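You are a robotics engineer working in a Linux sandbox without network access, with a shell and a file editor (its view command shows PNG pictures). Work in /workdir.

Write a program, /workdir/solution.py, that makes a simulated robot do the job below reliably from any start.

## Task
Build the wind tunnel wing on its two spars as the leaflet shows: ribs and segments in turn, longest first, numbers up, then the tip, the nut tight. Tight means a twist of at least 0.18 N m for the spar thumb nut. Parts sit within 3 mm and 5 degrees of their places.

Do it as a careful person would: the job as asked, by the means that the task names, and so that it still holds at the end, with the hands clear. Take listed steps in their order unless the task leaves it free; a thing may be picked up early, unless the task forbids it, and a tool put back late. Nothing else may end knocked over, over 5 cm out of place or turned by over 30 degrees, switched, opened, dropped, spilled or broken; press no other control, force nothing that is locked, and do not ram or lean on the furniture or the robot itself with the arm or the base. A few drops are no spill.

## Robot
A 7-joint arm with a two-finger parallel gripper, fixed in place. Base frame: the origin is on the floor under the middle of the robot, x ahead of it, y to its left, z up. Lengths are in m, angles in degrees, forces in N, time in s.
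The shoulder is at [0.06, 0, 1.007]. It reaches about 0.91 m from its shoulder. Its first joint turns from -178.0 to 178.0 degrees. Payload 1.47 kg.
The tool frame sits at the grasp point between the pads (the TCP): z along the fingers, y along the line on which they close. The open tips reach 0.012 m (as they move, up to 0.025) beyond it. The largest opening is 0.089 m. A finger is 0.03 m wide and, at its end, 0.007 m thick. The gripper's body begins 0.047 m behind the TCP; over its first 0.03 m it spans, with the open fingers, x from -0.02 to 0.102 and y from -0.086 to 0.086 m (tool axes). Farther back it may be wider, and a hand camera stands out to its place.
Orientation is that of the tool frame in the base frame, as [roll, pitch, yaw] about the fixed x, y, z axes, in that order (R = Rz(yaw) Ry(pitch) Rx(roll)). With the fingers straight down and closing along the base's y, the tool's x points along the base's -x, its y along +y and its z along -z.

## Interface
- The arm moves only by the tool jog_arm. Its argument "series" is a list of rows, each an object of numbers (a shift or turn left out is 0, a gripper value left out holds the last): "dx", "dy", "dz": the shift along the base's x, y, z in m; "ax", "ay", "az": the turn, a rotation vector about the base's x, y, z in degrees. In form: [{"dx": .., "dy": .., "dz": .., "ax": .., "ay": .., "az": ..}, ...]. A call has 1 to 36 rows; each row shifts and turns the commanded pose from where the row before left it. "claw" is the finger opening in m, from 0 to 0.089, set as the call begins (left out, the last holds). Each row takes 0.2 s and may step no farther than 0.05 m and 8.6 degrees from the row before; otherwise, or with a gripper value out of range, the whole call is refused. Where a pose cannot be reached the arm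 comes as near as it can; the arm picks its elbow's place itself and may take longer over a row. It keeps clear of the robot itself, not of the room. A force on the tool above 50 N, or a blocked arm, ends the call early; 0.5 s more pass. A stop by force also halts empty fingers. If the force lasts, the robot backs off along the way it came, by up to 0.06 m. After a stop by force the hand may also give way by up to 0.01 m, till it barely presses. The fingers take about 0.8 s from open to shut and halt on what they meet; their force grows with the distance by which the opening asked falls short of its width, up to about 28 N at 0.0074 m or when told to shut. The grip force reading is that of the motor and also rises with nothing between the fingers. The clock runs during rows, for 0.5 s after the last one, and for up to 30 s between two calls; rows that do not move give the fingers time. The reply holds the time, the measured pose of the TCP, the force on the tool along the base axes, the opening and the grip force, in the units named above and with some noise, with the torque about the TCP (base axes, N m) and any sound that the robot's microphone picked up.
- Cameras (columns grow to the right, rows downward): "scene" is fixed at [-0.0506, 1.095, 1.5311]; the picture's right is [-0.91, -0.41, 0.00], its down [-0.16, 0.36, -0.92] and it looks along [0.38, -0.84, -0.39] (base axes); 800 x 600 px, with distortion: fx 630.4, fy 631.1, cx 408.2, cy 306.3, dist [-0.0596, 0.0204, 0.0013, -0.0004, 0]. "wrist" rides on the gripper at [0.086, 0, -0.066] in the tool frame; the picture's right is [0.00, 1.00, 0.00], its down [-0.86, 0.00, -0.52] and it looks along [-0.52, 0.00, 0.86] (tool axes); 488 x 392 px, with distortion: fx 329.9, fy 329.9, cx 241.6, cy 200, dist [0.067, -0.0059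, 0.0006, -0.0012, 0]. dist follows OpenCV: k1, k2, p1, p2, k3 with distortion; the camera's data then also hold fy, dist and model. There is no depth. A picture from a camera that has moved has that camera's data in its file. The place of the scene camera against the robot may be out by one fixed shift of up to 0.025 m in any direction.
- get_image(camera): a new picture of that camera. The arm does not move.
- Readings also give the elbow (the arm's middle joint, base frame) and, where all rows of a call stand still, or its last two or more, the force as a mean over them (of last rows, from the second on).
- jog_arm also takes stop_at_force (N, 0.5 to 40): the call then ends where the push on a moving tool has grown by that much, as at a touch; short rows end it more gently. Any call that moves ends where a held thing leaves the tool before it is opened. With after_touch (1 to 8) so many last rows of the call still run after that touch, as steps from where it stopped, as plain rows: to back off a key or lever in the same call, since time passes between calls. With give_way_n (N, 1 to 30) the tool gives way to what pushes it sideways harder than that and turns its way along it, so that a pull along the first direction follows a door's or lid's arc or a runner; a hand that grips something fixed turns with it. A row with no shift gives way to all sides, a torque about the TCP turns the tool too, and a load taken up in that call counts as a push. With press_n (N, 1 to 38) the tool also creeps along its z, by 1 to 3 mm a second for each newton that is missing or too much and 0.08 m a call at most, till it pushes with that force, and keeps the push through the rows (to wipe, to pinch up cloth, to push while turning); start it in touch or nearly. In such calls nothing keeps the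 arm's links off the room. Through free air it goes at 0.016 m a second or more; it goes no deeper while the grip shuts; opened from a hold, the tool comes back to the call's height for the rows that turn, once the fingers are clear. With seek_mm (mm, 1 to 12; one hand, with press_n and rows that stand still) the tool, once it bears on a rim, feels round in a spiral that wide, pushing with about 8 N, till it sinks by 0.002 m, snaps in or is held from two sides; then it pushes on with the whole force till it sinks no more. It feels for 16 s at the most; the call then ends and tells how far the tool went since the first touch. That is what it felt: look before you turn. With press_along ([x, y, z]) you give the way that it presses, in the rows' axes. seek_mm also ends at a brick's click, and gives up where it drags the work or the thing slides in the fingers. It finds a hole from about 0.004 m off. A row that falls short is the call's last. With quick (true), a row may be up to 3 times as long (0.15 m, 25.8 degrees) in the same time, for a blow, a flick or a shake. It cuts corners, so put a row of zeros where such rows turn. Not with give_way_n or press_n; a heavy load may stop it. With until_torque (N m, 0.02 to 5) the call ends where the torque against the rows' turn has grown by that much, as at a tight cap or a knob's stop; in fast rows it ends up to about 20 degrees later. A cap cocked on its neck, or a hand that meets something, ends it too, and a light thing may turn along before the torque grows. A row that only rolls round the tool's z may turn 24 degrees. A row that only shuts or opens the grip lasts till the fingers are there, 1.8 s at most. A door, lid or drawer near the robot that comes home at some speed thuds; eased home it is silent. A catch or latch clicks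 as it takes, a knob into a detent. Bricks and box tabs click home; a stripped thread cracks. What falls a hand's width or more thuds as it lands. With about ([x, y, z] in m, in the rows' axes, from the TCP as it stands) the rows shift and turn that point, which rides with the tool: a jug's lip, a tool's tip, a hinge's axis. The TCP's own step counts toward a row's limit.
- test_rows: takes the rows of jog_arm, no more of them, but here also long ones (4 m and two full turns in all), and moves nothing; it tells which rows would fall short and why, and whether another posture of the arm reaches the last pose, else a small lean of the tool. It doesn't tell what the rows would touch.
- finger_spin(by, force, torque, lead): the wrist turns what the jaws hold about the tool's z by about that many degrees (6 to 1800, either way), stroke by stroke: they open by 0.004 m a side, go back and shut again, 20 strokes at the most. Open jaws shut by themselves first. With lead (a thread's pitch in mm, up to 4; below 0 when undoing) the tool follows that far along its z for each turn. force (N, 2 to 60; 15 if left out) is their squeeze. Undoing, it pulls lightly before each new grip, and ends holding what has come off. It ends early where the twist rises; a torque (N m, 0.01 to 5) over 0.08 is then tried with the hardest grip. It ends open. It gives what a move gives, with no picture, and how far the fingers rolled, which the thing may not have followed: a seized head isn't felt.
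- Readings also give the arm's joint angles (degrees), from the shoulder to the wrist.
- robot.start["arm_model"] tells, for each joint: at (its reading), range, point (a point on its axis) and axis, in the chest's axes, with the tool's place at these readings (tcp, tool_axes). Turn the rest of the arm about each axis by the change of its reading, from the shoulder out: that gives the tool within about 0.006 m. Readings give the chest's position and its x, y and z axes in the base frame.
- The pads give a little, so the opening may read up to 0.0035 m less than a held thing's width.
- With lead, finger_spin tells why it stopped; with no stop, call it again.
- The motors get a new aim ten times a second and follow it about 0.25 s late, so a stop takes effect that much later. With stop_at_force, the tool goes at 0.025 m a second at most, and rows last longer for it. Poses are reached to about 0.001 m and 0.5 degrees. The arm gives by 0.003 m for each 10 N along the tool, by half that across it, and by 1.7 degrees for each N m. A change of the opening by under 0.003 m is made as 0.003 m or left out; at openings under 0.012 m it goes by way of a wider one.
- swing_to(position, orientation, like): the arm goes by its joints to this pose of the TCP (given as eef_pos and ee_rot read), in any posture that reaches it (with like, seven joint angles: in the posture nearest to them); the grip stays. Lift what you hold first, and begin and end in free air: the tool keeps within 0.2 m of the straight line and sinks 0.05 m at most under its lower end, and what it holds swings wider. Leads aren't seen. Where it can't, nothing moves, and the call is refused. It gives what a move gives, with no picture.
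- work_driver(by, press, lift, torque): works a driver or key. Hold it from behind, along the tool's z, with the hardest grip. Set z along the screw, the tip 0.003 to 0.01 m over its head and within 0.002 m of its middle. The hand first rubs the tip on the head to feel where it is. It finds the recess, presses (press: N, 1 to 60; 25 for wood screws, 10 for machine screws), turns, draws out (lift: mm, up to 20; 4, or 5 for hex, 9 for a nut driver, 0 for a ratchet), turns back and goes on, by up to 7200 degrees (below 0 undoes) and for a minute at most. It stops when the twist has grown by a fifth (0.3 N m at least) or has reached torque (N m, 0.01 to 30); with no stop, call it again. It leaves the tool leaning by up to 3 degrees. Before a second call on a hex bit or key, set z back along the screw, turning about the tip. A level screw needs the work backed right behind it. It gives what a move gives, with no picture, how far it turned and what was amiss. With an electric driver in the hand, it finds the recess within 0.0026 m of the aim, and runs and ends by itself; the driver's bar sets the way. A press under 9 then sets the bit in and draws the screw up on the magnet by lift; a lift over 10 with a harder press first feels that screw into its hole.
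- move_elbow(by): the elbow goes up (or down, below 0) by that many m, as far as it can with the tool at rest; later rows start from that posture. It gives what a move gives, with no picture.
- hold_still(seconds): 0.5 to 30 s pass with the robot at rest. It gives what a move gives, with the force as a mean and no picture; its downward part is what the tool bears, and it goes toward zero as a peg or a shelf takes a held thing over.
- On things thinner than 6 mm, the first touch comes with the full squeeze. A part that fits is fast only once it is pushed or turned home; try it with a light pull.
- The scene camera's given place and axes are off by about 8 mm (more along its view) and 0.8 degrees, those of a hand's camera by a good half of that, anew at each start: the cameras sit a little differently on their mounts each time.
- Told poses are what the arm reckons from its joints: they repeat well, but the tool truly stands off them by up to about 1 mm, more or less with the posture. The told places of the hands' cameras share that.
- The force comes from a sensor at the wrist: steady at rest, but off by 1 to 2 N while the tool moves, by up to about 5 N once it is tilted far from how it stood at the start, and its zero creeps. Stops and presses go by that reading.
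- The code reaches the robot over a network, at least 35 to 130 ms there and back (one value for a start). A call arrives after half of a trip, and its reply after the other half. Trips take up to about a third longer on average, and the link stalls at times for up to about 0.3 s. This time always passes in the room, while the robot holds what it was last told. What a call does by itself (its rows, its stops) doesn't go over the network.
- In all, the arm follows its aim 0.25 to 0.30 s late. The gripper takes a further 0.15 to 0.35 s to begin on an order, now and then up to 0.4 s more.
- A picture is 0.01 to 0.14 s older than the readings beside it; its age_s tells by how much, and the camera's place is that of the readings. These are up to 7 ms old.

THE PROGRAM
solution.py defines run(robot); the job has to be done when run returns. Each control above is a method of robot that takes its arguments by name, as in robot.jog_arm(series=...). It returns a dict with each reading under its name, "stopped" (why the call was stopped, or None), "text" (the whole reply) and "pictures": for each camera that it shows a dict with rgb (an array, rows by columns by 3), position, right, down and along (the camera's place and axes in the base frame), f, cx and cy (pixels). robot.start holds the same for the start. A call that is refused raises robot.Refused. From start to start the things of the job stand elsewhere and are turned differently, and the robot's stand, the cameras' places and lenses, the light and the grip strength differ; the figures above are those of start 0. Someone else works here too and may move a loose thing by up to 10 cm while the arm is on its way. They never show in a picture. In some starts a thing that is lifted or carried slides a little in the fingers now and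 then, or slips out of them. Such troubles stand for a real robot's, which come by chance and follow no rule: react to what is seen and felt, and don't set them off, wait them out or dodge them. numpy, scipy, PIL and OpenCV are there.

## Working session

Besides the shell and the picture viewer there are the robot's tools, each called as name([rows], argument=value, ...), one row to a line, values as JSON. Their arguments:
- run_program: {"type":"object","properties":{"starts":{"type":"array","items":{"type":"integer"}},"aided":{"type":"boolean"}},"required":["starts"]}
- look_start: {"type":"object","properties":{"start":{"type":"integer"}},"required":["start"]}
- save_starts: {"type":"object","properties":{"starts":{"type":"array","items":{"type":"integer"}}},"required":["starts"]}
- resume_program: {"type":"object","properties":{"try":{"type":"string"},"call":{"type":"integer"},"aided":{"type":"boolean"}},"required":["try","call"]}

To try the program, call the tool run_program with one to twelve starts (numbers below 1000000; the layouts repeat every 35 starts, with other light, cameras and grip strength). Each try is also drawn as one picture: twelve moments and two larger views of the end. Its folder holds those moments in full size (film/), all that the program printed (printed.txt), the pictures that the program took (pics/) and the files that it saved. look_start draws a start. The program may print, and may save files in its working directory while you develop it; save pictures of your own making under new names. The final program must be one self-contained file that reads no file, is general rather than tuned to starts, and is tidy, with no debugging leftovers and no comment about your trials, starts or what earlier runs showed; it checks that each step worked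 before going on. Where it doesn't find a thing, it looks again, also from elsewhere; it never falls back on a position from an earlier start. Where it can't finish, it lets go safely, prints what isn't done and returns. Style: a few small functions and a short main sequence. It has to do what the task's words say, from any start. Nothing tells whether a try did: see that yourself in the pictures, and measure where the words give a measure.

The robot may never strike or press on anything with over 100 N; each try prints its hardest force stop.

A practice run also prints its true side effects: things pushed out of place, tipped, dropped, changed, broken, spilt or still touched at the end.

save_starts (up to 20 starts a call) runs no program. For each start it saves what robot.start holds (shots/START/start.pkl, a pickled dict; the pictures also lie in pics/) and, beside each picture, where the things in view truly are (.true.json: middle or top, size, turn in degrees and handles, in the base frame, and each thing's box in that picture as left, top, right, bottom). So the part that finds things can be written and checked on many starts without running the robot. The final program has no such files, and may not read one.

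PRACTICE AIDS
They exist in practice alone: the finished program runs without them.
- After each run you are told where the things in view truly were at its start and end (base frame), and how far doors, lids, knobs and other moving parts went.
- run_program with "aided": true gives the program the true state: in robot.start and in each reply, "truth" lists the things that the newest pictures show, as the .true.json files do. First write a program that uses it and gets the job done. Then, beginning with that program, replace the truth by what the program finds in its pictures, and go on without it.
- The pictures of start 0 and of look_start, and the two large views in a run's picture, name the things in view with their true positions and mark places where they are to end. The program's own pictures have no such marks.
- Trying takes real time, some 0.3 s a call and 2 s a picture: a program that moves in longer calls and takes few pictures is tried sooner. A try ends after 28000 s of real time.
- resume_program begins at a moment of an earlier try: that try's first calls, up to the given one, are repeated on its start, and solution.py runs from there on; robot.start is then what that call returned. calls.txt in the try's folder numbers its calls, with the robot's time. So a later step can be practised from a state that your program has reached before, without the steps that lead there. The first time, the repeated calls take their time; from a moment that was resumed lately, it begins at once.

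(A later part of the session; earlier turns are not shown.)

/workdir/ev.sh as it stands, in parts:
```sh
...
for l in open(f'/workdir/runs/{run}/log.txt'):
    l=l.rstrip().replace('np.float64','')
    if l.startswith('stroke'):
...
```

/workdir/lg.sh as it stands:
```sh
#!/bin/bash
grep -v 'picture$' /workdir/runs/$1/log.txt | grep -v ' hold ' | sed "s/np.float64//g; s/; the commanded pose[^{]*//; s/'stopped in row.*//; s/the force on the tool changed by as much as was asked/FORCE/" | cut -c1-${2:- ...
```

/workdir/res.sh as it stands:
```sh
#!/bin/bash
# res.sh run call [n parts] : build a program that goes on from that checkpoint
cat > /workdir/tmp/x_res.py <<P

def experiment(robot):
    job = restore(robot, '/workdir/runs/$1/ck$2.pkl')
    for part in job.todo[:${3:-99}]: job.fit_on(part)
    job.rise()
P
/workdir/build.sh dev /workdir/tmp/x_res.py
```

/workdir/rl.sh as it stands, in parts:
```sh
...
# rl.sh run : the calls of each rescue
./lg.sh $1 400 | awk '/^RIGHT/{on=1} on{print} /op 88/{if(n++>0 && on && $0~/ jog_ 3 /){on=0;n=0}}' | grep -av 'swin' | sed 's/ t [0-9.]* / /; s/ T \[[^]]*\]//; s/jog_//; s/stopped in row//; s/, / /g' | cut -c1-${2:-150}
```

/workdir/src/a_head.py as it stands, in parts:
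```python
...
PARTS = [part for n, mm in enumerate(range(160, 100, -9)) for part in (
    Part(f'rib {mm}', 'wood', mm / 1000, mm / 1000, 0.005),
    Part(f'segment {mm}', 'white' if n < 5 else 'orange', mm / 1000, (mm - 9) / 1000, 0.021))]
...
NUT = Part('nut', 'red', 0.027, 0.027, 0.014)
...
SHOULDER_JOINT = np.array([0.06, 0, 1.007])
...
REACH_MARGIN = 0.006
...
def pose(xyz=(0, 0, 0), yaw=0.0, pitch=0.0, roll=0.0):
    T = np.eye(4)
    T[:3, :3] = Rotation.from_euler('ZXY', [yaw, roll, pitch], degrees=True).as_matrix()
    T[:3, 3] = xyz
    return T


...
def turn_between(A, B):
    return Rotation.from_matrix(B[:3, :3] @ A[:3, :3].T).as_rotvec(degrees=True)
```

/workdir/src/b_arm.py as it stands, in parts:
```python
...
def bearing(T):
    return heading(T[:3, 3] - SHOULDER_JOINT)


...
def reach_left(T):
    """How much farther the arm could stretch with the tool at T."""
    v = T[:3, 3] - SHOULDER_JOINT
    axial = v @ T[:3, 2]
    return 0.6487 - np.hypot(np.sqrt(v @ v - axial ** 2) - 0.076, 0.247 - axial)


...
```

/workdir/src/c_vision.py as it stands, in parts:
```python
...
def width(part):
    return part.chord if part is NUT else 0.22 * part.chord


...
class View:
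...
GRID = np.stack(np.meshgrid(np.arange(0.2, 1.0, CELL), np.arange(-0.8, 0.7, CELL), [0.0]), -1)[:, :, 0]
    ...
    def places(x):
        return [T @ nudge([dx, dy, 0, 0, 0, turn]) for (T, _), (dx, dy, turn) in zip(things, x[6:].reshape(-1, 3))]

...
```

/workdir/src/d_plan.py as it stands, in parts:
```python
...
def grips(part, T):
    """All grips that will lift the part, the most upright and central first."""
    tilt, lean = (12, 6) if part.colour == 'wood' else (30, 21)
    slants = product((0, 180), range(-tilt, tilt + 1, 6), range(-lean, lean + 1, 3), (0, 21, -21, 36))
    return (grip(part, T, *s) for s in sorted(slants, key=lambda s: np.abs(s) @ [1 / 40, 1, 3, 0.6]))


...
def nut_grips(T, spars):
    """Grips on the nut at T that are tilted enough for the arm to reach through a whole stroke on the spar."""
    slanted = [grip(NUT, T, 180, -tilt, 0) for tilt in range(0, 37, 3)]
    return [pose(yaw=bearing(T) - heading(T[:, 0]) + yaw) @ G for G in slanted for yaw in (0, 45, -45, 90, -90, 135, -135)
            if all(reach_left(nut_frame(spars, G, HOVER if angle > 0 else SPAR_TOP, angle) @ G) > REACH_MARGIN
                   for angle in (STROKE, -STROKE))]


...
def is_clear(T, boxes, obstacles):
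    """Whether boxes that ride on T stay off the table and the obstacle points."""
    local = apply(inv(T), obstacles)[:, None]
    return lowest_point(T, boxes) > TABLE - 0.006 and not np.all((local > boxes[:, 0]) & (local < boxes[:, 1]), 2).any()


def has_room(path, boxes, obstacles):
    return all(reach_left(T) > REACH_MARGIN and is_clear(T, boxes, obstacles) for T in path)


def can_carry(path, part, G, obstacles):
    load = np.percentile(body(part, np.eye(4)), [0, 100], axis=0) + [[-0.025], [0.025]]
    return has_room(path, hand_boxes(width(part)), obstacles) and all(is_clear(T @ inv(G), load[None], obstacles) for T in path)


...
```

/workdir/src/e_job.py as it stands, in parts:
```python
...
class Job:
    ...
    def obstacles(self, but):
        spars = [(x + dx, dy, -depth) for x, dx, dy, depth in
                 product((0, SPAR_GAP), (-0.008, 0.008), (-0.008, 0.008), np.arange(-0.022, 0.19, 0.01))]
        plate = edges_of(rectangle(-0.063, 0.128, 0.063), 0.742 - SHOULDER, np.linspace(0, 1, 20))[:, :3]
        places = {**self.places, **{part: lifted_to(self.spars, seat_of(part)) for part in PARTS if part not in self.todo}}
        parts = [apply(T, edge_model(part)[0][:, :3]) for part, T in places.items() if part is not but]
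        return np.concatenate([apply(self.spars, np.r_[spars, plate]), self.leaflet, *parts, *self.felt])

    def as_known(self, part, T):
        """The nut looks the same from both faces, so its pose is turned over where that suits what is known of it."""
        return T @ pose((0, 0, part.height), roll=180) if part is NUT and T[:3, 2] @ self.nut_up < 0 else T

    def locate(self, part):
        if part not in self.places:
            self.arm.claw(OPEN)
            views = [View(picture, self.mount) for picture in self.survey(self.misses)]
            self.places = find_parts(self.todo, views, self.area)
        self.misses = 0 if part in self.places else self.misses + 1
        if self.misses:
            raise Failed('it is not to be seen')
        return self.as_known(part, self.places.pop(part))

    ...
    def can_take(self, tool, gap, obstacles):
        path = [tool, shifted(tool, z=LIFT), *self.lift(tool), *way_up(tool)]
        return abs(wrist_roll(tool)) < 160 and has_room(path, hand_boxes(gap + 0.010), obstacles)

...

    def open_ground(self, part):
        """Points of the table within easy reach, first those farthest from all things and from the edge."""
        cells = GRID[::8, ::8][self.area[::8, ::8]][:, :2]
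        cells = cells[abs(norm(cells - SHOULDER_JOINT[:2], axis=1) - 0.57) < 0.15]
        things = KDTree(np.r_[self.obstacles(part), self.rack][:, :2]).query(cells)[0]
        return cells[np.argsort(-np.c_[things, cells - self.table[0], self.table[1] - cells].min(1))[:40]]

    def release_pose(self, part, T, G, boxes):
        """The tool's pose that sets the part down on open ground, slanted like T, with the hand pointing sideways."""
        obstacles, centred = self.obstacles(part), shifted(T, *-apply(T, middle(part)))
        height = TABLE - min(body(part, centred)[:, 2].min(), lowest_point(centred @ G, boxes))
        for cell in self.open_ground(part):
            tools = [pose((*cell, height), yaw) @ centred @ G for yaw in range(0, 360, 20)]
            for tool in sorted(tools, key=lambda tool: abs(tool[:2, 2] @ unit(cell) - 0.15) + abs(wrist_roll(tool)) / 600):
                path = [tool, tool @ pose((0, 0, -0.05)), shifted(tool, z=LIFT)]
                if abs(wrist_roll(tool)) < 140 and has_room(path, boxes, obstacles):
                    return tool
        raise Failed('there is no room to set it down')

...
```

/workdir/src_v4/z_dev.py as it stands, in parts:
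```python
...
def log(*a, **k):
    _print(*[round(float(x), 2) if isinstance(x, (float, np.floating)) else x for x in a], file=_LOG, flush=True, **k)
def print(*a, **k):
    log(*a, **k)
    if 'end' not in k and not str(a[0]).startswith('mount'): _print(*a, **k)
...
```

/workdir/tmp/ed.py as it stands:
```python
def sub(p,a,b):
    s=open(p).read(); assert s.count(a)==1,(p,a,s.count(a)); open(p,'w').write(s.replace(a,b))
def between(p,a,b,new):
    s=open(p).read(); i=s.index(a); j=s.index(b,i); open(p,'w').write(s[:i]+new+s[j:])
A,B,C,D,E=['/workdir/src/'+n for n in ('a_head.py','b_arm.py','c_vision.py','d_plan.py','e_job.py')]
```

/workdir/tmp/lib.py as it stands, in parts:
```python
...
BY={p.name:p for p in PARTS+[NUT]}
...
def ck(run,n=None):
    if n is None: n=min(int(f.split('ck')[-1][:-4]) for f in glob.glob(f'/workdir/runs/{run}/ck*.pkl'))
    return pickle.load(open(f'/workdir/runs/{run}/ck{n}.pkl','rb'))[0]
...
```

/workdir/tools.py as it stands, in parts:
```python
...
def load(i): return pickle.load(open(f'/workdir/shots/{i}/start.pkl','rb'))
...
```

resume_program(try="039_start265", call=958)

```text
start 265: the program ran to its end; ended at 1941 s after 204 calls; force stops 0; side effects: none; picture: runs/040_start265/film.png
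truly, at the start (base frame, m): first wing rib middle [0.49, 0.235, 0.746], turned 2.0 degrees; first wing segment middle [0.569, -0.227, 0.74], turned 0.0 degrees; second wing rib middle [0.487, 0.353, 0.746], turned 2.0 degrees; second wing segment middle [0.507, -0.407, 0.741], turned -1.0 degrees; third wing rib middle [0.495, 0.058, 0.746], turned 2.0 degrees; third wing segment middle [0.524, -0.3, 0.74], turned 4.0 degrees; fourth wing rib middle [0.492, 0.176, 0.746], turned 2.0 degrees; fourth wing segment middle [0.484, -0.487, 0.74], turned 18.0 degrees; fifth wing rib middle [0.497, -0.001, 0.746], turned 2.0 degrees; fifth wing segment middle [0.463, -0.126, 0.74], turned -162.0 degrees; sixth wing rib middle [0.493, 0.117, 0.746], turned 2.0 degrees; sixth wing segment middle [0.483, -0.356, 0.74], turned -1.0 degrees; seventh wing rib middle [0.488, 0.294, 0.746], turned 2.0 degrees; seventh wing segment middle [0.567, -0.119, 0.74], turned 86.0 degrees; wing tip middle [0.676, -0.311, 0.736], turned -24.0 degrees; spar thumb nut middle [0.385, -0.292, 0.737], turned 141.0 degrees
truly, at the end (base frame, m): first wing rib middle [0.651, -0.07, 0.75], turned -90.0 degrees; first wing segment middle [0.652, -0.07, 0.763], turned -90.0 degrees; second wing rib middle [0.651, -0.068, 0.776], turned -90.0 degrees; second wing segment middle [0.651, -0.068, 0.789], turned -90.0 degrees; third wing rib middle [0.651, -0.066, 0.802], turned -90.0 degrees; third wing segment middle [0.651, -0.066, 0.815], turned -90.0 degrees; fourth wing rib middle [0.651, -0.064, 0.828], turned -90.0 degrees; fourth wing segment middle [0.65, -0.065, 0.841], turned -90.0 degrees; fifth wing rib middle [0.651, -0.063, 0.854], turned -90.0 degrees; fifth wing segment middle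 [0.651, -0.063, 0.866], turned -90.0 degrees; sixth wing rib middle [0.651, -0.061, 0.879], turned -89.0 degrees; sixth wing segment middle [0.651, -0.06, 0.892], turned -90.0 degrees; seventh wing rib middle [0.651, -0.059, 0.905], turned -92.0 degrees; seventh wing segment middle [0.651, -0.059, 0.918], turned -92.0 degrees; wing tip middle [0.651, -0.057, 0.935], turned -91.0 degrees; spar thumb nut middle [0.699, 0.251, 0.737], turned 57.0 degrees
nut: it does not catch the thread this way up
nut: it was lost or held up on the way
nut: it does not lie as it seemed to
nut: it does not lie as it seemed to
nut: it does not lie as it seemed to
nut: it does not lie as it seemed to
nut: it does not lie as it seemed to
nut: it does not lie as it seemed to
Traceback (most recent call last):
  File "solution.py", line 1149, in run
    (globals().get('experiment') or _run)(Spy(robot))
    ~~~~~~~~~~~~~~~~~~~~~~~~~~~~~~~~~~~~~^^^^^^^^^^^^
  File "solution.py", line 1155, in experiment
    for part in job.todo[:99]: job.fit_on(part)
                               ~~~~~~~~~~^^^^^^
  File "solution.py", line 1097, in fit_on
    raise Failed(f'{part.name} could not be put on')
<run_path>.Failed: nut could not be put on
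```

```bash
cd /workdir && ./ev.sh 040_start265 | cut -c1-330; ./lg.sh 040_start265 210 | sed 's/ T \[[^]]*\]//; s/ t [0-9.]* / /' | awk '/^RIGHT/{n++} n==1' | head -22 ;  ./lg.sh 040_start265 210 | sed 's/ T \[[^]]*\]//; s/ t [0-9.]* / /' | grep -a -B3 -A4 'thread at'
```

```text
 <survey>
nut 0|s0.82|s0.78|held [-0.6 0.2 -0.1] [-0.4 -0.8 -0.2] 0.78|thread at 941.8|nut: it does not catch the thread this way up|RIGHT [0.5514 -0.2353 0.744] -1.0 26.71 [-81 39 0] [0.7154 0.2264 0.7624] [0.36 -0.53 -0.77] -105
nut [45 -22 -0] -92|s0.77|s0.84|askew [179.9 0.2 -2.7]|high road 1.05 !1032:23: held thing left tool; commanded pose is |nut: it was lost or held up on the way|nut 0.92 [0];|RIGHT [0.5822 0.2271 0.744] -1.0 26.68 [83 36 -0] [0.7294 0.1858 0.7624] [-0.04 0.64 -0.77] 102
nut [-46 -20 0] 92|s0.79|s0.77 !1079: {'forearm leant on something, up to 32 N':  !1080:7: arm was blocked (forearm on something out !1081: {'forearm leant on something, up to 8 N': ' !1082: {'forearm leant on something, up to 5 N': ' !1083: {'forearm leant on something, up to 5 N': ' !1084: {'forearm leant on something, up to 5
nut 0 !1118: {'hardest press of base, trunk or arm so fa !1119: {'hardest press of base, trunk or arm so fa !1120: {'hardest press of base, trunk or arm so fa|s0.87|nut: it does not lie as it seemed to !1122: {'hardest press of base, trunk or arm so fa !1123: {'hardest press of base, trunk or arm so fa !1124: {'hardest press of 
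nut [37 15 -0] 89 !1125: {'hardest press of base, trunk or arm so fa !1126: {'hardest press of base, trunk or arm so fa !1127: {'hardest press of base, trunk or arm so fa|s0.88|askew [178.8 0 1]|nut: it does not lie as it seemed to !1129: {'hardest press of base, trunk or arm so fa !1130: {'hardest press of base, trunk or arm so
nut [-1 -1 -0] 0 !1132: {'hardest press of base, trunk or arm so fa !1133: {'hardest press of base, trunk or arm so fa !1134: {'hardest press of base, trunk or arm so fa|s0.87|nut: it does not lie as it seemed to !1136: {'hardest press of base, trunk or arm so fa !1137: {'hardest press of base, trunk or arm so fa !1138: {'hardes
nut [18 -47 0] 0 !1139: {'hardest press of base, trunk or arm so fa !1140: {'hardest press of base, trunk or arm so fa !1141: {'hardest press of base, trunk or arm so fa|s0.79|nut: it does not lie as it seemed to !1143: {'hardest press of base, trunk or arm so fa !1144: {'hardest press of base, trunk or arm so fa !1145: {'hardes
nut 0 !1146: {'hardest press of base, trunk or arm so fa !1147: {'hardest press of base, trunk or arm so fa !1148: {'hardest press of base, trunk or arm so fa|s0.89|nut: it does not lie as it seemed to !1150: {'hardest press of base, trunk or arm so fa !1151: {'hardest press of base, trunk or arm so fa !1152: {'hardest press of 
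nut [18 -47 0] 0 !1153: {'hardest press of base, trunk or arm so fa !1154: {'hardest press of base, trunk or arm so fa !1155: {'hardest press of base, trunk or arm so fa|s0.8 !1157: {'hardest press of base, trunk or arm so fa !1158: {'hardest press of base, trunk or arm so fa|s0.76|nut: it does not lie as it seemed to !1160: {'h
RIGHT [ 0.5514 -0.2353  0.744 ] -1.0 26.71 [-81.  39.   0.] [0.7154 0.2264 0.7624] [ 0.36 -0.53 -0.77] -105
GRIP nut [ 45. -22.  -0.] -92
  1020 swin 0 [0.5428, -0.2525, 1.0501] F [0.1, -0.7, 1.0] op 39.4 0.0 q [-49, 23, 3, 84, 45, 94, -116]  
  1021 jog_ 13 [0.5433, -0.252, 0.8394] F [0.3, -0.5, 1.0] op 35.9 0.0 q [-46, 36, 1, 96, 48, 76, -134]  
seen nut [ 0.5516 -0.2344  0.73  ] 0.0 0.77 []
  1024 jog_ 3 [0.5436, -0.2518, 0.7893] F [0.4, -0.6, 1.0] op 35.9 0.0 q [-46, 42, 1, 96, 49, 72, -137]  
seen nut [ 0.5513 -0.2345  0.7469] 0.07 0.84 []
askew [179.9   0.2  -2.7]
  1027 jog_ 7 [0.5434, -0.2517, 0.7619] F [0.3, -0.5, 1.1] op 35.9 0.1 q [-45, 45, 1, 94, 48, 70, -137]  
  1028 jog_ 3 [0.5434, -0.2518, 0.762] F [0.2, -0.7, 1.8] op 25.0 28.2 q [-45, 45, 1, 94, 48, 70, -137]  
  1030 jog_ 5 [0.543, -0.2511, 0.8418] F [0.2, -0.2, 0.5] op 25.0 28.0 q [-46, 36, 1, 96, 46, 76, -132]  
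high road 1.05
  1031 jog_ 36 [0.676, 0.1155, 1.0494] F [0.5, -0.1, 0.7] op 25.0 28.1 q [1, 35, 17, 56, -9, 90, -95]  
  1032 jog_ 23 [0.716, 0.2269, 0.793] F [1.9, -1.5, 2.6] op 0.0 21.5 q [29, 56, 2, 68, -48, 63, -69] stopped in row 23: the held thing left the tool{
nut: it was lost or held up on the way
  1033 jog_ 3 [0.7156, 0.2265, 0.7933] F [2.2, -1.9, 2.1] op 38.6 0.0 q [29, 56, 2, 68, -48, 63, -69]  
  1035 jog_ 12 [0.7158, 0.2273, 1.0505] F [2.2, -1.6, 2.2] op 38.6 0.0 q [31, 47, 3, 44, -42, 88, -90]  
  1036 jog_ 3 [0.7159, 0.227, 1.0503] F [2.0, -1.7, 2.1] op 88.9 0.1 q [31, 47, 3, 44, -42, 88, -90]  
  1038 swin 0 [0.3907, 0.3195, 1.1] F [0.4, -0.1, 0.7] op 88.9 0.0 q [33, -11, 3, 110, 18, 74, -103]  
  1041 swin 0 [0.4888, 0.1661, 1.1] F [0.1, -0.1, 0.5] op 88.9 0.1 q [13, -11, 0, 110, 17, 74, -103]  
  1044 swin 0 [0.5192, -0.0159, 1.1001] F [0.2, -0.6, 1.1] op 88.9 0.0 q [-9, -11, 0, 110, 17, 74, -103]  
  1047 swin 0 [0.4775, -0.1932, 1.1001] F [0.5, -0.4, 0.7] op 88.9 0.0 q [-30, -11, -3, 110, 16, 74, -103]  
  1009 jog_ 8 [0.652, -0.0353, 0.9729] F [0.8, -0.6, 0.9] op 25.0 27.7 q [-17, 25, 17, 83, -8, 73, -40]  
hole 946.7 [ 0.2 -0.1] [ 0.2 -0.3]
  1011 jog_ 6 [0.6517, -0.0351, 0.9681] F [0.8, -0.4, 0.9] op 25.0 28.2 q [-17, 25, 17, 84, -8, 72, -40]  
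thread at 941.8
  1013 jog_ 6 [0.6516, -0.0347, 1.0029] F [0.7, -0.3, 0.7] op 25.0 27.9 q [-16, 25, 17, 79, -8, 78, -40]  
nut: it does not catch the thread this way up
  1014 jog_ 2 [0.6518, -0.0351, 1.0496] F [0.6, -0.4, 0.4] op 25.0 27.6 q [-15, 26, 17, 70, -8, 86, -40]  
  1015 jog_ 28 [0.5515, -0.2357, 0.7841] F [0.7, -0.5, 0.8] op 25.0 27.9 q [-26, 29, 1, 111, 0, 41, 0]  
```

```bash
cd /workdir && grep -a -E '^ *(1077|1079|1080|1081|1082|1083) ' runs/040_start265/log.txt | sed 's/np.float64//g' | cut -c1-520; grep -a -l 'leant on\|hardest press' runs/*/log.txt; python3 - <<'E'
import pickle,numpy as np
d,goal,m=pickle.load(open('/workdir/runs/039_start265/ck958.pkl','rb'))
for k,v in m.items(): print(k,np.round(v,3).tolist() if not isinstance(v,str) else v)
print(d['spars'][:3,3])
E
```

```text
  1077 hold 0 t 1807.8 [0.5755, 0.2432, 0.7597] F [2.5, -2.2, 4.7] T [0.51, 0.3, -0.15] op 26.1 27.6 q [42, 49, -1, 88, -49, 72, 137]  
  1079 jog_ 25 t 1815.2 [0.7366, 0.1878, 0.8106] F [-0.2, 0.1, 0.5] T [-0.11, -0.01, -0.06] op 25.7 28.0 q [-11, 61, 28, 64, 19, 59, 79]  {'the forearm leant on something, up to 32 N': '', 'hardest press of base, trunk or arm so far': '31 N'}
  1080 jog_ 9 t 1817.1 [0.7456, 0.1893, 0.8111] F [-0.3, 0.0, 0.3] T [-0.09, -0.02, -0.08] op 25.7 27.7 q [-11, 61, 28, 63, 20, 57, 78] stopped in row 7: the arm was blocked (forearm on something outside); the commanded pose is now the measured one {'the forearm leant on something, up to 59 N': '', 'hardest press of base, trunk or arm so far': '59 N', 'stops so far': 1, 'stopped in row 7': 'the arm was blocked (forearm on something outside); the commanded pose is now the measured one'}
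  1081 jog_ 1 t 1818.0 [0.7451, 0.1893, 0.8116] F [-0.1, 0.1, 0.9] T [-0.15, -0.01, -0.07] op 25.7 28.2 q [-11, 61, 28, 63, 20, 58, 78]  {'the forearm leant on something, up to 8 N': '', 'hardest press of base, trunk or arm so far': '59 N', 'stops so far': 1}
  1082 jog_ 3 t 1819.6 [0.7448, 0.1892, 0.8117] F [-0.3, 0.1, 0.5] T [-0.09, -0.01, -0.08] op 36.3 0.0 q [-11, 61, 28, 63, 20, 57, 77]  {'the forearm leant on something, up to 5 N': '', 'hardest press of base, trunk or arm so far': '59 N', 'stops so far': 1}
  1083 hold 0 t 1820.6 [0.7448, 0.1892, 0.8118] F [-0.4, 0.1, 0.6] T [-0.09, -0.02, -0.08] op 36.3 0.1 q [-11, 61, 28, 63, 20, 57, 77]  {'the forearm leant on something, up to 5 N': '', 'hardest press of base, trunk or arm so far': '59 N', 'stops so far': 1}
runs/028_start29/log.txt
runs/040_start265/log.txt
at [-83.76, -58.69, 32.24, 109.29, 32.12, 120.67, 132.19]
range [[-175.0, 175.0], [-116.0, 118.0], [-175.0, 175.0], [-3.0, 181.0], [-175.0, 175.0], [-95.0, 178.0], [-175.0, 175.0]]
point [[0.06, 0.0, 0.0], [0.06, 0.0, 0.0], [0.033, 0.249, 0.152], [0.063, 0.229, 0.19], [0.268, 0.063, 0.422], [0.268, 0.063, 0.422], [0.32, 0.006, 0.325]]
axis [[0.0, 0.0, 1.0], [0.994, 0.109, 0.0], [-0.093, 0.849, 0.52], [0.811, 0.367, -0.456], [0.576, -0.638, 0.51], [0.742, 0.671, 0.002], [0.002, 0.001, -1.0]]Traceback (most recent call last):
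  File "<stdin>", line 3, in <module>
    return _wrapfunc(a, 'round', decimals=decimals, out=out)
    return _wrapit(obj, method, *args, **kwds)
    result = getattr(arr, method)(*args, **kwds)
numpy._core._exceptions._UFuncOutputCastingError: Cannot cast ufunc 'multiply' output from dtype('float64') to dtype('bool') with casting rule 'same_kind'
```

```bash
cd /workdir/tmp && grep -a -m2 'leant on' ../runs/028_start29/log.txt | cut -c1-330; cat > fk.py <<'E'
from lib import *
import re
def joints(m,q):
    pts=[np.array(p,float) for p in m['point']]+[np.array(m['tcp'],float)]
    for i in range(6,-1,-1):
        R=Rotation.from_rotvec(np.array(m['axis'][i])*(q[i]-m['at'][i]),degrees=True).as_matrix(); c=np.array(m['point'][i])
        pts=pts[:i+1]+[c+R@(p-c) for p in pts[i+1:]]
    return np.array(pts)+[0,0,1.007]
def segdist(a,b,p):
    t=np.clip((p-a)@(b-a)/((b-a)@(b-a)),0,1); return norm(a+t*(b-a)-p),t
if __name__=='__main__':
    d,goal,m=pickle.load(open('/workdir/runs/039_start265/ck958.pkl','rb'))
    S=d['spars'][:3,3]+[0,0,0.017]
    P=joints(m,[-11,61,28,63,20,57,77]); print(P.round(3),S.round(3),segdist(P[3],P[4],S))
    for r in sorted(glob.glob('/workdir/runs/03[58]*')+glob.glob('/workdir/runs/029*')):
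        f=sorted(glob.glob(r+'/ck*.pkl'))[0]; d,goal,m=pickle.load(open(f,'rb')); S=d['spars'][:3,3]+[0,0,0.017]; out=[]; sw=[]
        for l in open(r+'/log.txt'):
            g=re.search(r'^ +(\d+) .* q \[(.*?)\]',l)
            if g:
                q=[int(x) for x in g.group(2).split(',')]; P=joints(m,q); dd,t=segdist(P[3],P[4],S); out.append((round(dd,3),round(t,2),int(g.group(1)),P[4].round(2).tolist(),q[2])); sw.append(q[2])
        print(r[-8:],min(out),min(sw),max(sw))
E
python3 fk.py | sed 's/np.float64//g'
```

```text
  67 jog_ 14 t 122.5 [0.6876, 0.2532, 0.8323] F [-0.7, -0.3, -0.9] T [0.07, -0.07, 0.0] op 35.2 28.0 q [46, 62, -29, 112, 6, -66, 114] stopped in row 9: the arm was blocked (hand on something outside); the commanded pose is now the measured one {'the wrist leant on something, up to 57 N': '', 'hardest press of base, trunk or arm
  87 jog_ 14 t 169.1 [0.6618, 0.3923, 0.8186] F [-0.7, -0.6, -0.7] T [0.07, -0.06, 0.05] op 25.2 28.0 q [68, 73, -38, 100, 26, -51, 118] stopped in row 9: the arm was blocked (hand on something outside); the commanded pose is now the measured one {'the wrist leant on something, up to 59 N': '', 'hardest press of base, trunk or a
[[ 0.06   0.     1.007]
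 [ 0.06   0.     1.007]
 [ 0.312 -0.049  1.149]
 [ 0.338 -0.029  1.109]
 [ 0.669  0.036  1.009]
 [ 0.669  0.036  1.009]
 [ 0.746  0.091  0.931]
 [ 0.75   0.189  0.818]] [ 0.651 -0.036  0.955] ((0.09008392705420241), (0.958712686064861))
start210 ((0.187), (1.0), 156, [0.67, -0.1, 1.0], -2) -28 63
start211 ((0.134), (1.0), 462, [0.61, -0.25, 1.0], -5) -40 58
start213 ((0.182), (1.0), 467, [0.55, -0.18, 1.01], 0) -42 63
start214 ((0.187), (0.94), 413, [0.55, -0.31, 1.01], -2) -26 61
start215 ((0.219), (1.0), 193, [0.62, 0.04, 1.16], -17) -26 63
start218 ((0.206), (1.0), 88, [0.54, -0.26, 1.0], -3) -42 66
start224 ((0.167), (1.0), 503, [0.65, 0.14, 1.0], 3) -25 59
start226 ((0.148), (1.0), 584, [0.64, 0.05, 1.01], 1) -23 59
start241 ((0.216), (1.0), 131, [0.63, -0.13, 1.16], -22) -27 59
start243 ((0.206), (1.0), 151, [0.67, -0.17, 1.0], -1) -24 51
start251 ((0.212), (1.0), 210, [0.61, -0.17, 1.0], 1) -26 63
start252 ((0.148), (1.0), 622, [0.67, 0.15, 1.0], 0) -27 59
start254 ((0.164), (1.0), 489, [0.58, 0.2, 1.01], 2) -26 53
start255 ((0.196), (1.0), 877, [0.66, -0.2, 1.01], 1) -25 60
start256 ((0.178), (1.0), 579, [0.67, -0.14, 1.01], 1) -26 54
start257 ((0.146), (1.0), 371, [0.55, 0.14, 1.01], -1) -31 53
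start258 ((0.202), (1.0), 712, [0.64, 0.11, 1.09], -2) -41 60
start260 ((0.155), (1.0), 460, [0.59, 0.07, 0.98], -1) -28 73
start262 ((0.209), (1.0), 89, [0.5, -0.22, 1.0], -2) -26 60
start263 ((0.193), (1.0), 568, [0.63, -0.21, 1.0], -2) -22 50
start264 ((0.192), (1.0), 478, [0.62, -0.15, 1.01], -2) -27 59
start265 ((0.197), (0.98), 250, [0.56, 0.14, 0.96], 36) -109 68
start266 ((0.204), (1.0), 254, [0.62, -0.22, 1.0], -2) -28 62
start268 ((0.168), (1.0), 540, [0.66, 0.17, 1.01], -3) -24 59
start270 ((0.164), (1.0), 464, [0.54, -0.28, 1.0], 1) -32 57
start272 ((0.184), (1.0), 549, [0.54, -0.17, 0.99], 0) -28 65
start273 ((0.181), (1.0), 490, [0.56, -0.14, 1.0], 1) -25 33
start277 ((0.214), (1.0), 245, [0.67, -0.0, 1.16], -17) -43 55
start279 ((0.217), (1.0), 223, [0.63, -0.05, 1.16], 20) -28 60
```

```bash
cd /workdir && python3 - <<'E'
import sys; sys.path.insert(0,'tmp')
from ed import *
between(D, "def has_room(", "def can_carry(", '''def forearm_is_clear(T, obstacles):
    wrist = T @ pose((0, 0, -0.247))
    return is_clear(pose(wrist[:3, 3], bearing(wrist)), np.array([[[-0.3, -0.11, -0.1], [-0.02, 0.11, 0.1]]]), obstacles)


def has_room(path, boxes, obstacles):
    return all(reach_left(T) > REACH_MARGIN and is_clear(T, boxes, obstacles) and forearm_is_clear(T, obstacles) for T in path)


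''')
between(E, "    def as_known(", "    def locate(", '''    def as_known(self, part, T):
        """The nut looks the same from both faces, so its pose is turned over where that suits what is known of it."""
        if part is NUT:
            T = T @ pose((0, 0, part.height), roll=180) if T[:3, 2] @ self.nut_up < -0.2 else T
            self.nut_up = T[:3, 2]
        return T

''')
between(E, "    def open_ground(", "    def release_pose(", '''    def open_ground(self, part, T):
        """Points of the table within easy reach, first those that are near T and far from all things and the edge."""
        cells = GRID[::8, ::8][self.area[::8, ::8]][:, :2]
        cells = cells[abs(norm(cells - SHOULDER_JOINT[:2], axis=1) - 0.57) < 0.15]
        things = KDTree(np.r_[self.obstacles(part), self.rack][:, :2]).query(cells)[0]
        room = np.minimum(np.c_[things, cells - self.table[0], self.table[1] - cells].min(1), 0.12)
        return cells[np.argsort(0.06 * norm(cells - T[:2, 3], axis=1) - room)[:40]]

''')
sub(E, "self.open_ground(part):", "self.open_ground(part, T):")
E
cat > tmp/p4.py <<'E'
from lib import *
import types
def log(*a,**k): pass
exec(''.join(l for l in open('/workdir/src/e_job.py') if '#DBG' not in l))
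def load(run,n=None):
    d=ck(run,n); job=Job.__new__(Job); job.felt=[]; job.nut_up=np.array([0,0,1]); job.__dict__.update(d); job.todo=[BY[n] for n in d['todo']]; job.places={BY[n]:T for n,T in d['places'].items()}; return job
def first(job,part,T):
    ob=job.obstacles(part)
    for G in nut_grips(T,job.spars) if part is NUT else grips(part,T):
        if job.can_take(T@G,width(part),ob): return G
if __name__=='__main__':
    real=forearm_is_clear
    for r in sorted(glob.glob('/workdir/runs/03[58]*')+glob.glob('/workdir/runs/029*')):
        r=r.split('/')[-1]; job=load(r); out=[]
        for part in PARTS+[NUT]:
            if part in job.places:
                T=job.places.pop(part)
                forearm_is_clear=real; a=first(job,part,T); forearm_is_clear=lambda *a:True; b=first(job,part,T)
                if a is None or not np.allclose(a,b): out.append((part.name,None if a is None else turn_between(b,a).round().tolist()))
            job.todo.remove(part)
        print(r[-8:],out,end=' ')
E
cd tmp && python3 p4.py; cd ..; ./res.sh 039_start265 958
```

```text
start210 [] start211 [('segment 142', None)] start213 [] start214 [] start215 [] start218 [] start224 [] start226 [] start241 [] start243 [] start251 [] start252 [] start254 [] start255 [] start256 [] start257 [] start258 [] start260 [] start262 [] start263 [] start264 [] start265 [] start266 [] start268 [] start270 [] start272 [] start273 [] start277 [] start279 [] 
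```

resume_program(try="039_start265", call=958)

```text
start 265: the program ran to its end; ended at 2436 s after 491 calls; force stops 0; side effects: none; picture: runs/041_start265/film.png
truly, at the start (base frame, m): first wing rib middle [0.49, 0.235, 0.746], turned 2.0 degrees; first wing segment middle [0.569, -0.227, 0.74], turned 0.0 degrees; second wing rib middle [0.487, 0.353, 0.746], turned 2.0 degrees; second wing segment middle [0.507, -0.407, 0.741], turned -1.0 degrees; third wing rib middle [0.495, 0.058, 0.746], turned 2.0 degrees; third wing segment middle [0.524, -0.3, 0.74], turned 4.0 degrees; fourth wing rib middle [0.492, 0.176, 0.746], turned 2.0 degrees; fourth wing segment middle [0.484, -0.487, 0.74], turned 18.0 degrees; fifth wing rib middle [0.497, -0.001, 0.746], turned 2.0 degrees; fifth wing segment middle [0.463, -0.126, 0.74], turned -162.0 degrees; sixth wing rib middle [0.493, 0.117, 0.746], turned 2.0 degrees; sixth wing segment middle [0.483, -0.356, 0.74], turned -1.0 degrees; seventh wing rib middle [0.488, 0.294, 0.746], turned 2.0 degrees; seventh wing segment middle [0.567, -0.119, 0.74], turned 86.0 degrees; wing tip middle [0.676, -0.311, 0.736], turned -24.0 degrees; spar thumb nut middle [0.385, -0.292, 0.737], turned 141.0 degrees
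truly, at the end (base frame, m): first wing rib middle [0.651, -0.07, 0.75], turned -90.0 degrees; first wing segment middle [0.652, -0.07, 0.763], turned -90.0 degrees; second wing rib middle [0.651, -0.068, 0.776], turned -90.0 degrees; second wing segment middle [0.651, -0.068, 0.789], turned -90.0 degrees; third wing rib middle [0.651, -0.066, 0.802], turned -90.0 degrees; third wing segment middle [0.651, -0.066, 0.815], turned -90.0 degrees; fourth wing rib middle [0.651, -0.064, 0.828], turned -90.0 degrees; fourth wing segment middle [0.65, -0.065, 0.841], turned -90.0 degrees; fifth wing rib middle [0.651, -0.063, 0.854], turned -90.0 degrees; fifth wing segment middle [0.651, -0.063, 0.867], turned -90.0 degrees; sixth wing rib middle [0.651, -0.06, 0.88], turned -89.0 degrees; sixth wing segment middle [0.651, -0.06, 0.893], turned -90.0 degrees; seventh wing rib middle [0.651, -0.058, 0.906], turned -92.0 degrees; seventh wing segment middle [0.651, -0.058, 0.919], turned -92.0 degrees; wing tip middle [0.651, -0.056, 0.935], turned -92.0 degrees; spar thumb nut middle [0.651, -0.035, 0.948], turned 151.0 degrees
nut: it does not catch the thread this way up
nut: it was lost or held up on the way
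```

```bash
cd /workdir && ./ev.sh 041_start265 | head -60; grep -a -l 'leant on' runs/*/log.txt; wc -l src/*.py
```

```text
 <survey>
nut 0|s0.83|s0.8|held [-1 0.4 -1.1] [-0.4 -0.9 0.1] 0.8|thread at 942.7|nut: it does not catch the thread this way up|RIGHT [0.5515 -0.2357 0.744] -1.0 26.71 [-81 39 0] [0.5201 -0.2876 0.7624] [0.46 0.45 -0.77] 104
nut [45 -22 -0] -92|s0.82|s0.69|nut 0.85 [90];|RIGHT [0.5332 -0.2808 0.7422] 0.0 26.67 [44 -41 0] [0.5267 -0.2821 0.7605] [0.44 0.47 -0.77] -78
nut [-15 14 0] -76|s0.91|askew [-67.4 61.4 -0.6]|s0.66|askew [-68.3 65.2 -0.7] <survey>
nut 0|s0.83|s0.76 !1134:8: held thing left tool; commanded pose is n|nut: it was lost or held up on the way <survey>
nut 0|s0.81|s0.77|held [-0.5 0.2 -0.7] [-0.2 -0.9 0] 0.81|thread at 947.1|ck1190 -2 -1 -1 0 -2 0 0 -1 1 0 -1 -1 -2 0 0 0 -2 -2 -2 -2 -3 -1 -2 -1 -3 -3 -1 -1 !1421:4: torque grew by amount asked; commanded po -12 -24s -7s 32s 32s 26s 18s|borne 0.32|seated -1.5 0.69 1.0 0.0|ck1448
runs/028_start29/log.txt
runs/040_start265/log.txt
   96 src/a_head.py
  136 src/b_arm.py
  352 src/c_vision.py
  108 src/d_plan.py
  426 src/e_job.py
   42 src/z_dev.py
 1160 total
```

```bash
cd /workdir && cat src/a_head.py src/b_arm.py
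```

```text
"""Build the wind tunnel wing: thread ribs, segments and the tip onto two spars, then tighten the thumb nut.

Poses are 4 x 4 matrices in the base frame. A part's own frame lies under its front hole, x towards the tail, z up.
"""
from collections import namedtuple
from functools import cached_property, lru_cache
from itertools import islice, product, takewhile

import cv2
import numpy as np
from numpy.linalg import inv, norm
from scipy.ndimage import gaussian_filter1d
from scipy.optimize import least_squares
from scipy.spatial import KDTree
from scipy.spatial.transform import Rotation

Part = namedtuple('Part', 'name colour chord top_chord height')
PARTS = [part for n, mm in enumerate(range(160, 100, -9)) for part in (
    Part(f'rib {mm}', 'wood', mm / 1000, mm / 1000, 0.005),
    Part(f'segment {mm}', 'white' if n < 5 else 'orange', mm / 1000, (mm - 9) / 1000, 0.021))]
PARTS.append(Part('tip', 'black', 0.097, 0.091, 0.012))
NUT = Part('nut', 'red', 0.027, 0.027, 0.014)

TABLE, RAILS, SEAT, SHOULDER, THREAD, SPAR_TOP = 0.730, 0.744, 0.748, 0.938, 0.947, 0.955
SPAR_GAP = 0.030
TABLE_COLOUR = np.array([0.446, 0.6, 0.52])
SHOULDER_JOINT = np.array([0.06, 0, 1.007])
TRAVEL_HEIGHT, HOVER, LIFT = 1.05, SPAR_TOP + 0.022, 0.08
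THREAD_PITCH, STROKE, TIGHT = 0.001, 45, 0.21
REACH_MARGIN = 0.006
OPEN = 0.089
ATTEMPTS = 8
FLAT, ASKEW = (10, 10, 1e-3, 1e-3, 1e-3, 10), (10, 10, 8, 8, 8, 10)    # how far a pose may be off, in mm and degrees


class Failed(Exception):
    """A step did not work."""


# ---------------------------------------------------------------- geometry

def pose(xyz=(0, 0, 0), yaw=0.0, pitch=0.0, roll=0.0):
    T = np.eye(4)
    T[:3, :3] = Rotation.from_euler('ZXY', [yaw, roll, pitch], degrees=True).as_matrix()
    T[:3, 3] = xyz
    return T


def hand_pose(xyz, yaw, tilt=0.0, lean=0.0):
    """Fingers down, looking along yaw; the wrist is tilted to the camera's side and leant to the right."""
    return pose(xyz, yaw, 180 - tilt, lean)


def nudge(x):
    """The pose of a shift in mm and a rotation vector in degrees."""
    T = np.eye(4)
    T[:3, :3] = cv2.Rodrigues(np.radians(np.array(x[3:6], float)))[0]
    T[:3, 3] = np.asarray(x[:3]) / 1000
    return T


def shifted(T, x=0.0, y=0.0, z=0.0):
    T = T.copy()
    T[:3, 3] += x, y, z
    return T


def apply(T, points):
    return np.asarray(points) @ T[:3, :3].T + T[:3, 3]


def unit(v):
    return v / np.maximum(norm(v, axis=-1, keepdims=True), 1e-12)


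def lifted_to(T, z):
    return shifted(T, z=z - T[2, 3])


def turned(T, rotation):
    """T turned on the spot by a rotation vector in the base frame."""
    return shifted(nudge([0, 0, 0, *rotation]) @ shifted(T, *-T[:3, 3]), *T[:3, 3])


def tilt_onto(v, direction):
    """The shortest rotation that turns v to this direction."""
    return np.degrees(np.arccos(np.clip(v @ direction, -1, 1))) * unit(np.cross(v, direction))


def heading(v):
    return np.degrees(np.arctan2(v[1], v[0]))


def turn_between(A, B):
    return Rotation.from_matrix(B[:3, :3] @ A[:3, :3].T).as_rotvec(degrees=True)


# ---------------------------------------------------------------- the arm

def camera_pose(picture):
    return np.r_[np.transpose([picture[key] for key in ('right', 'down', 'along', 'position')]), [[0, 0, 0, 1]]]


def bearing(T):
    return heading(T[:3, 3] - SHOULDER_JOINT)


def wrist_roll(T):
    """About where the last joint stands with the tool at T."""
    return (bearing(T) - heading(T[:, 0]) + 180) % 360 - 180


def reach_left(T):
    """How much farther the arm could stretch with the tool at T."""
    v = T[:3, 3] - SHOULDER_JOINT
    axial = v @ T[:3, 2]
    return 0.6487 - np.hypot(np.sqrt(v @ v - axial ** 2) - 0.076, 0.247 - axial)


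def within_reach(T):
    inwards = -0.004 * unit((T[:3, 3] - SHOULDER_JOINT)[:2])
    while reach_left(T) < REACH_MARGIN:
        T = shifted(T, *inwards)
    return T


def way_up(T):
    """Poses from T up to the travel height, as straight as the reach allows."""
    heights = np.linspace(T[2, 3] + LIFT, TRAVEL_HEIGHT, 5) if T[2, 3] + LIFT < TRAVEL_HEIGHT else [TRAVEL_HEIGHT]
    return [within_reach(lifted_to(T, z)) for z in heights]


class Arm:
    def __init__(self, robot):
        self.robot = robot
        self.reply = robot.start
        self.goal = self.pose
        self.owed = np.zeros(6)    # what the rounding of the rows has left over
        self.cameras = []          # the camera's told place in the tool frame, from each picture

    @property
    def pose(self):
        T = pose(self.reply['eef_pos'])
        T[:3, :3] = Rotation.from_euler('xyz', self.reply['ee_rot'], degrees=True).as_matrix()
        return T

    def forward(self, angles):
        model = self.robot.start['arm_model']
        T = pose(model['tcp'])
        T[:3, :3] = np.transpose(model['tool_axes'])
        for axis, point, angle in list(zip(model['axis'], model['point'], angles - model['at']))[::-1]:
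            T = shifted(nudge([0, 0, 0, *np.multiply(axis, angle)]) @ shifted(T, *np.negative(point)), *point)
        return shifted(T, *self.robot.start['chest position'])

    def posture(self, T):
        """Joint angles for T with the elbow up and every joint clear of its limits."""
        def misses(angles):
            reached = self.forward(angles)
            return np.r_[1000 * (reached - T)[:3, 3], 5 * turn_between(T, reached), 0.01 * angles[2]]

        low, high = np.transpose(self.robot.start['arm_model']['range'])
        guess = [bearing(T), 30, 0, 80, 0, 70, np.clip(wrist_roll(T), -160, 160)]
        return least_squares(misses, guess, bounds=(low + 4, high - 4)).x

    def swing(self, T):
        """Take the empty hand to T, by the joints if possible; both ends have to be high over the table."""
        try:
            self.reply = self.robot.swing_to(
                position=T[:3, 3].tolist(), like=self.posture(T).tolist(),
                orientation=Rotation.from_matrix(T[:3, :3]).as_euler('xyz', degrees=True).tolist())
        except self.robot.Refused:
            return self.move(*self.crossing(self.goal, T))
        return self.arrived(T)

    def jog(self, steps, **options):
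        wanted = self.owed + np.cumsum(steps, 0)
        rounded = np.c_[wanted[:, :3].round(4), wanted[:, 3:].round(2)]
        self.owed = (wanted - rounded)[-1]
        rows = [dict(zip(('dx', 'dy', 'dz', 'ax', 'ay', 'az'), row)) for row in np.diff(rounded, axis=0, prepend=0).tolist()]
        self.reply = self.robot.jog_arm(series=rows, **options)

    def arrived(self, T):
        """Whether the move to T was completed. Keeps track of the commanded pose either way."""
        stopped = self.reply['stopped'] or ''
        there = not stopped and not any('out of reach' in key for key in self.reply)
        if "on the row's line" in stopped:
            shift = (T - self.goal)[:3, 3]
            done = (self.pose - self.goal)[:3, 3] @ shift / max(shift @ shift, 1e-8)
            self.goal = turned(shifted(self.goal, *done * shift), np.clip(done, 0, 1) * turn_between(self.goal, T))
        else:
            self.goal = T if there else self.pose
        return there

    def move(self, *path, step=0.025, **options):
        """Go straight from pose to pose. False if the arm stopped on the way or fell short."""
        steps = []
        for A, B in zip((self.goal, *path), path):
            shift, turn = (B - A)[:3, 3], turn_between(A, B)
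            n = int(max(norm(shift) / step, norm(turn) / 8)) + 1
            steps += [np.r_[shift, turn] / n] * n
        for first in range(0, len(steps), 36):
            self.jog(steps[first:first + 36], **options)
            if not self.arrived(path[-1]):
                return False
        return True

    def crossing(self, start, end):
        """Poses from start to end that keep the load level and turn the way that the last joint can go."""
        roll = wrist_roll(start)
        if abs(roll) > 150:
            roll = np.copysign(180, self.reply['joint angles'][6]) + roll % 360 - 180
        turn = bearing(end) - bearing(start) - wrist_roll(end) + roll
        rest = turn_between(turned(start, [0, 0, turn]), end)
        shift = (end - start)[:3, 3]
        n = int(max(abs(turn) / 7.5, norm(shift) / 0.02)) + 1
        return [within_reach(turned(turned(shifted(start, *s * shift), [0, 0, s * turn]), s * rest))
                for s in np.arange(1, n + 1) / n]

    def claw(self, opening):
        self.jog([np.zeros(6)] * 3, claw=opening)
        self.rest()

    def rest(self):
        """Let the arm settle. Returns the force on the tool and the twist about the vertical."""
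        self.reply = self.robot.hold_still(seconds=0.5)
        return np.array(self.reply['contact_force']), self.reply['wrist_torque'][2]

    def picture(self):
        self.rest()
        picture = self.robot.get_image(camera='wrist')['pictures']['wrist']
        self.cameras.append(inv(self.pose) @ camera_pose(picture))
        return picture
```

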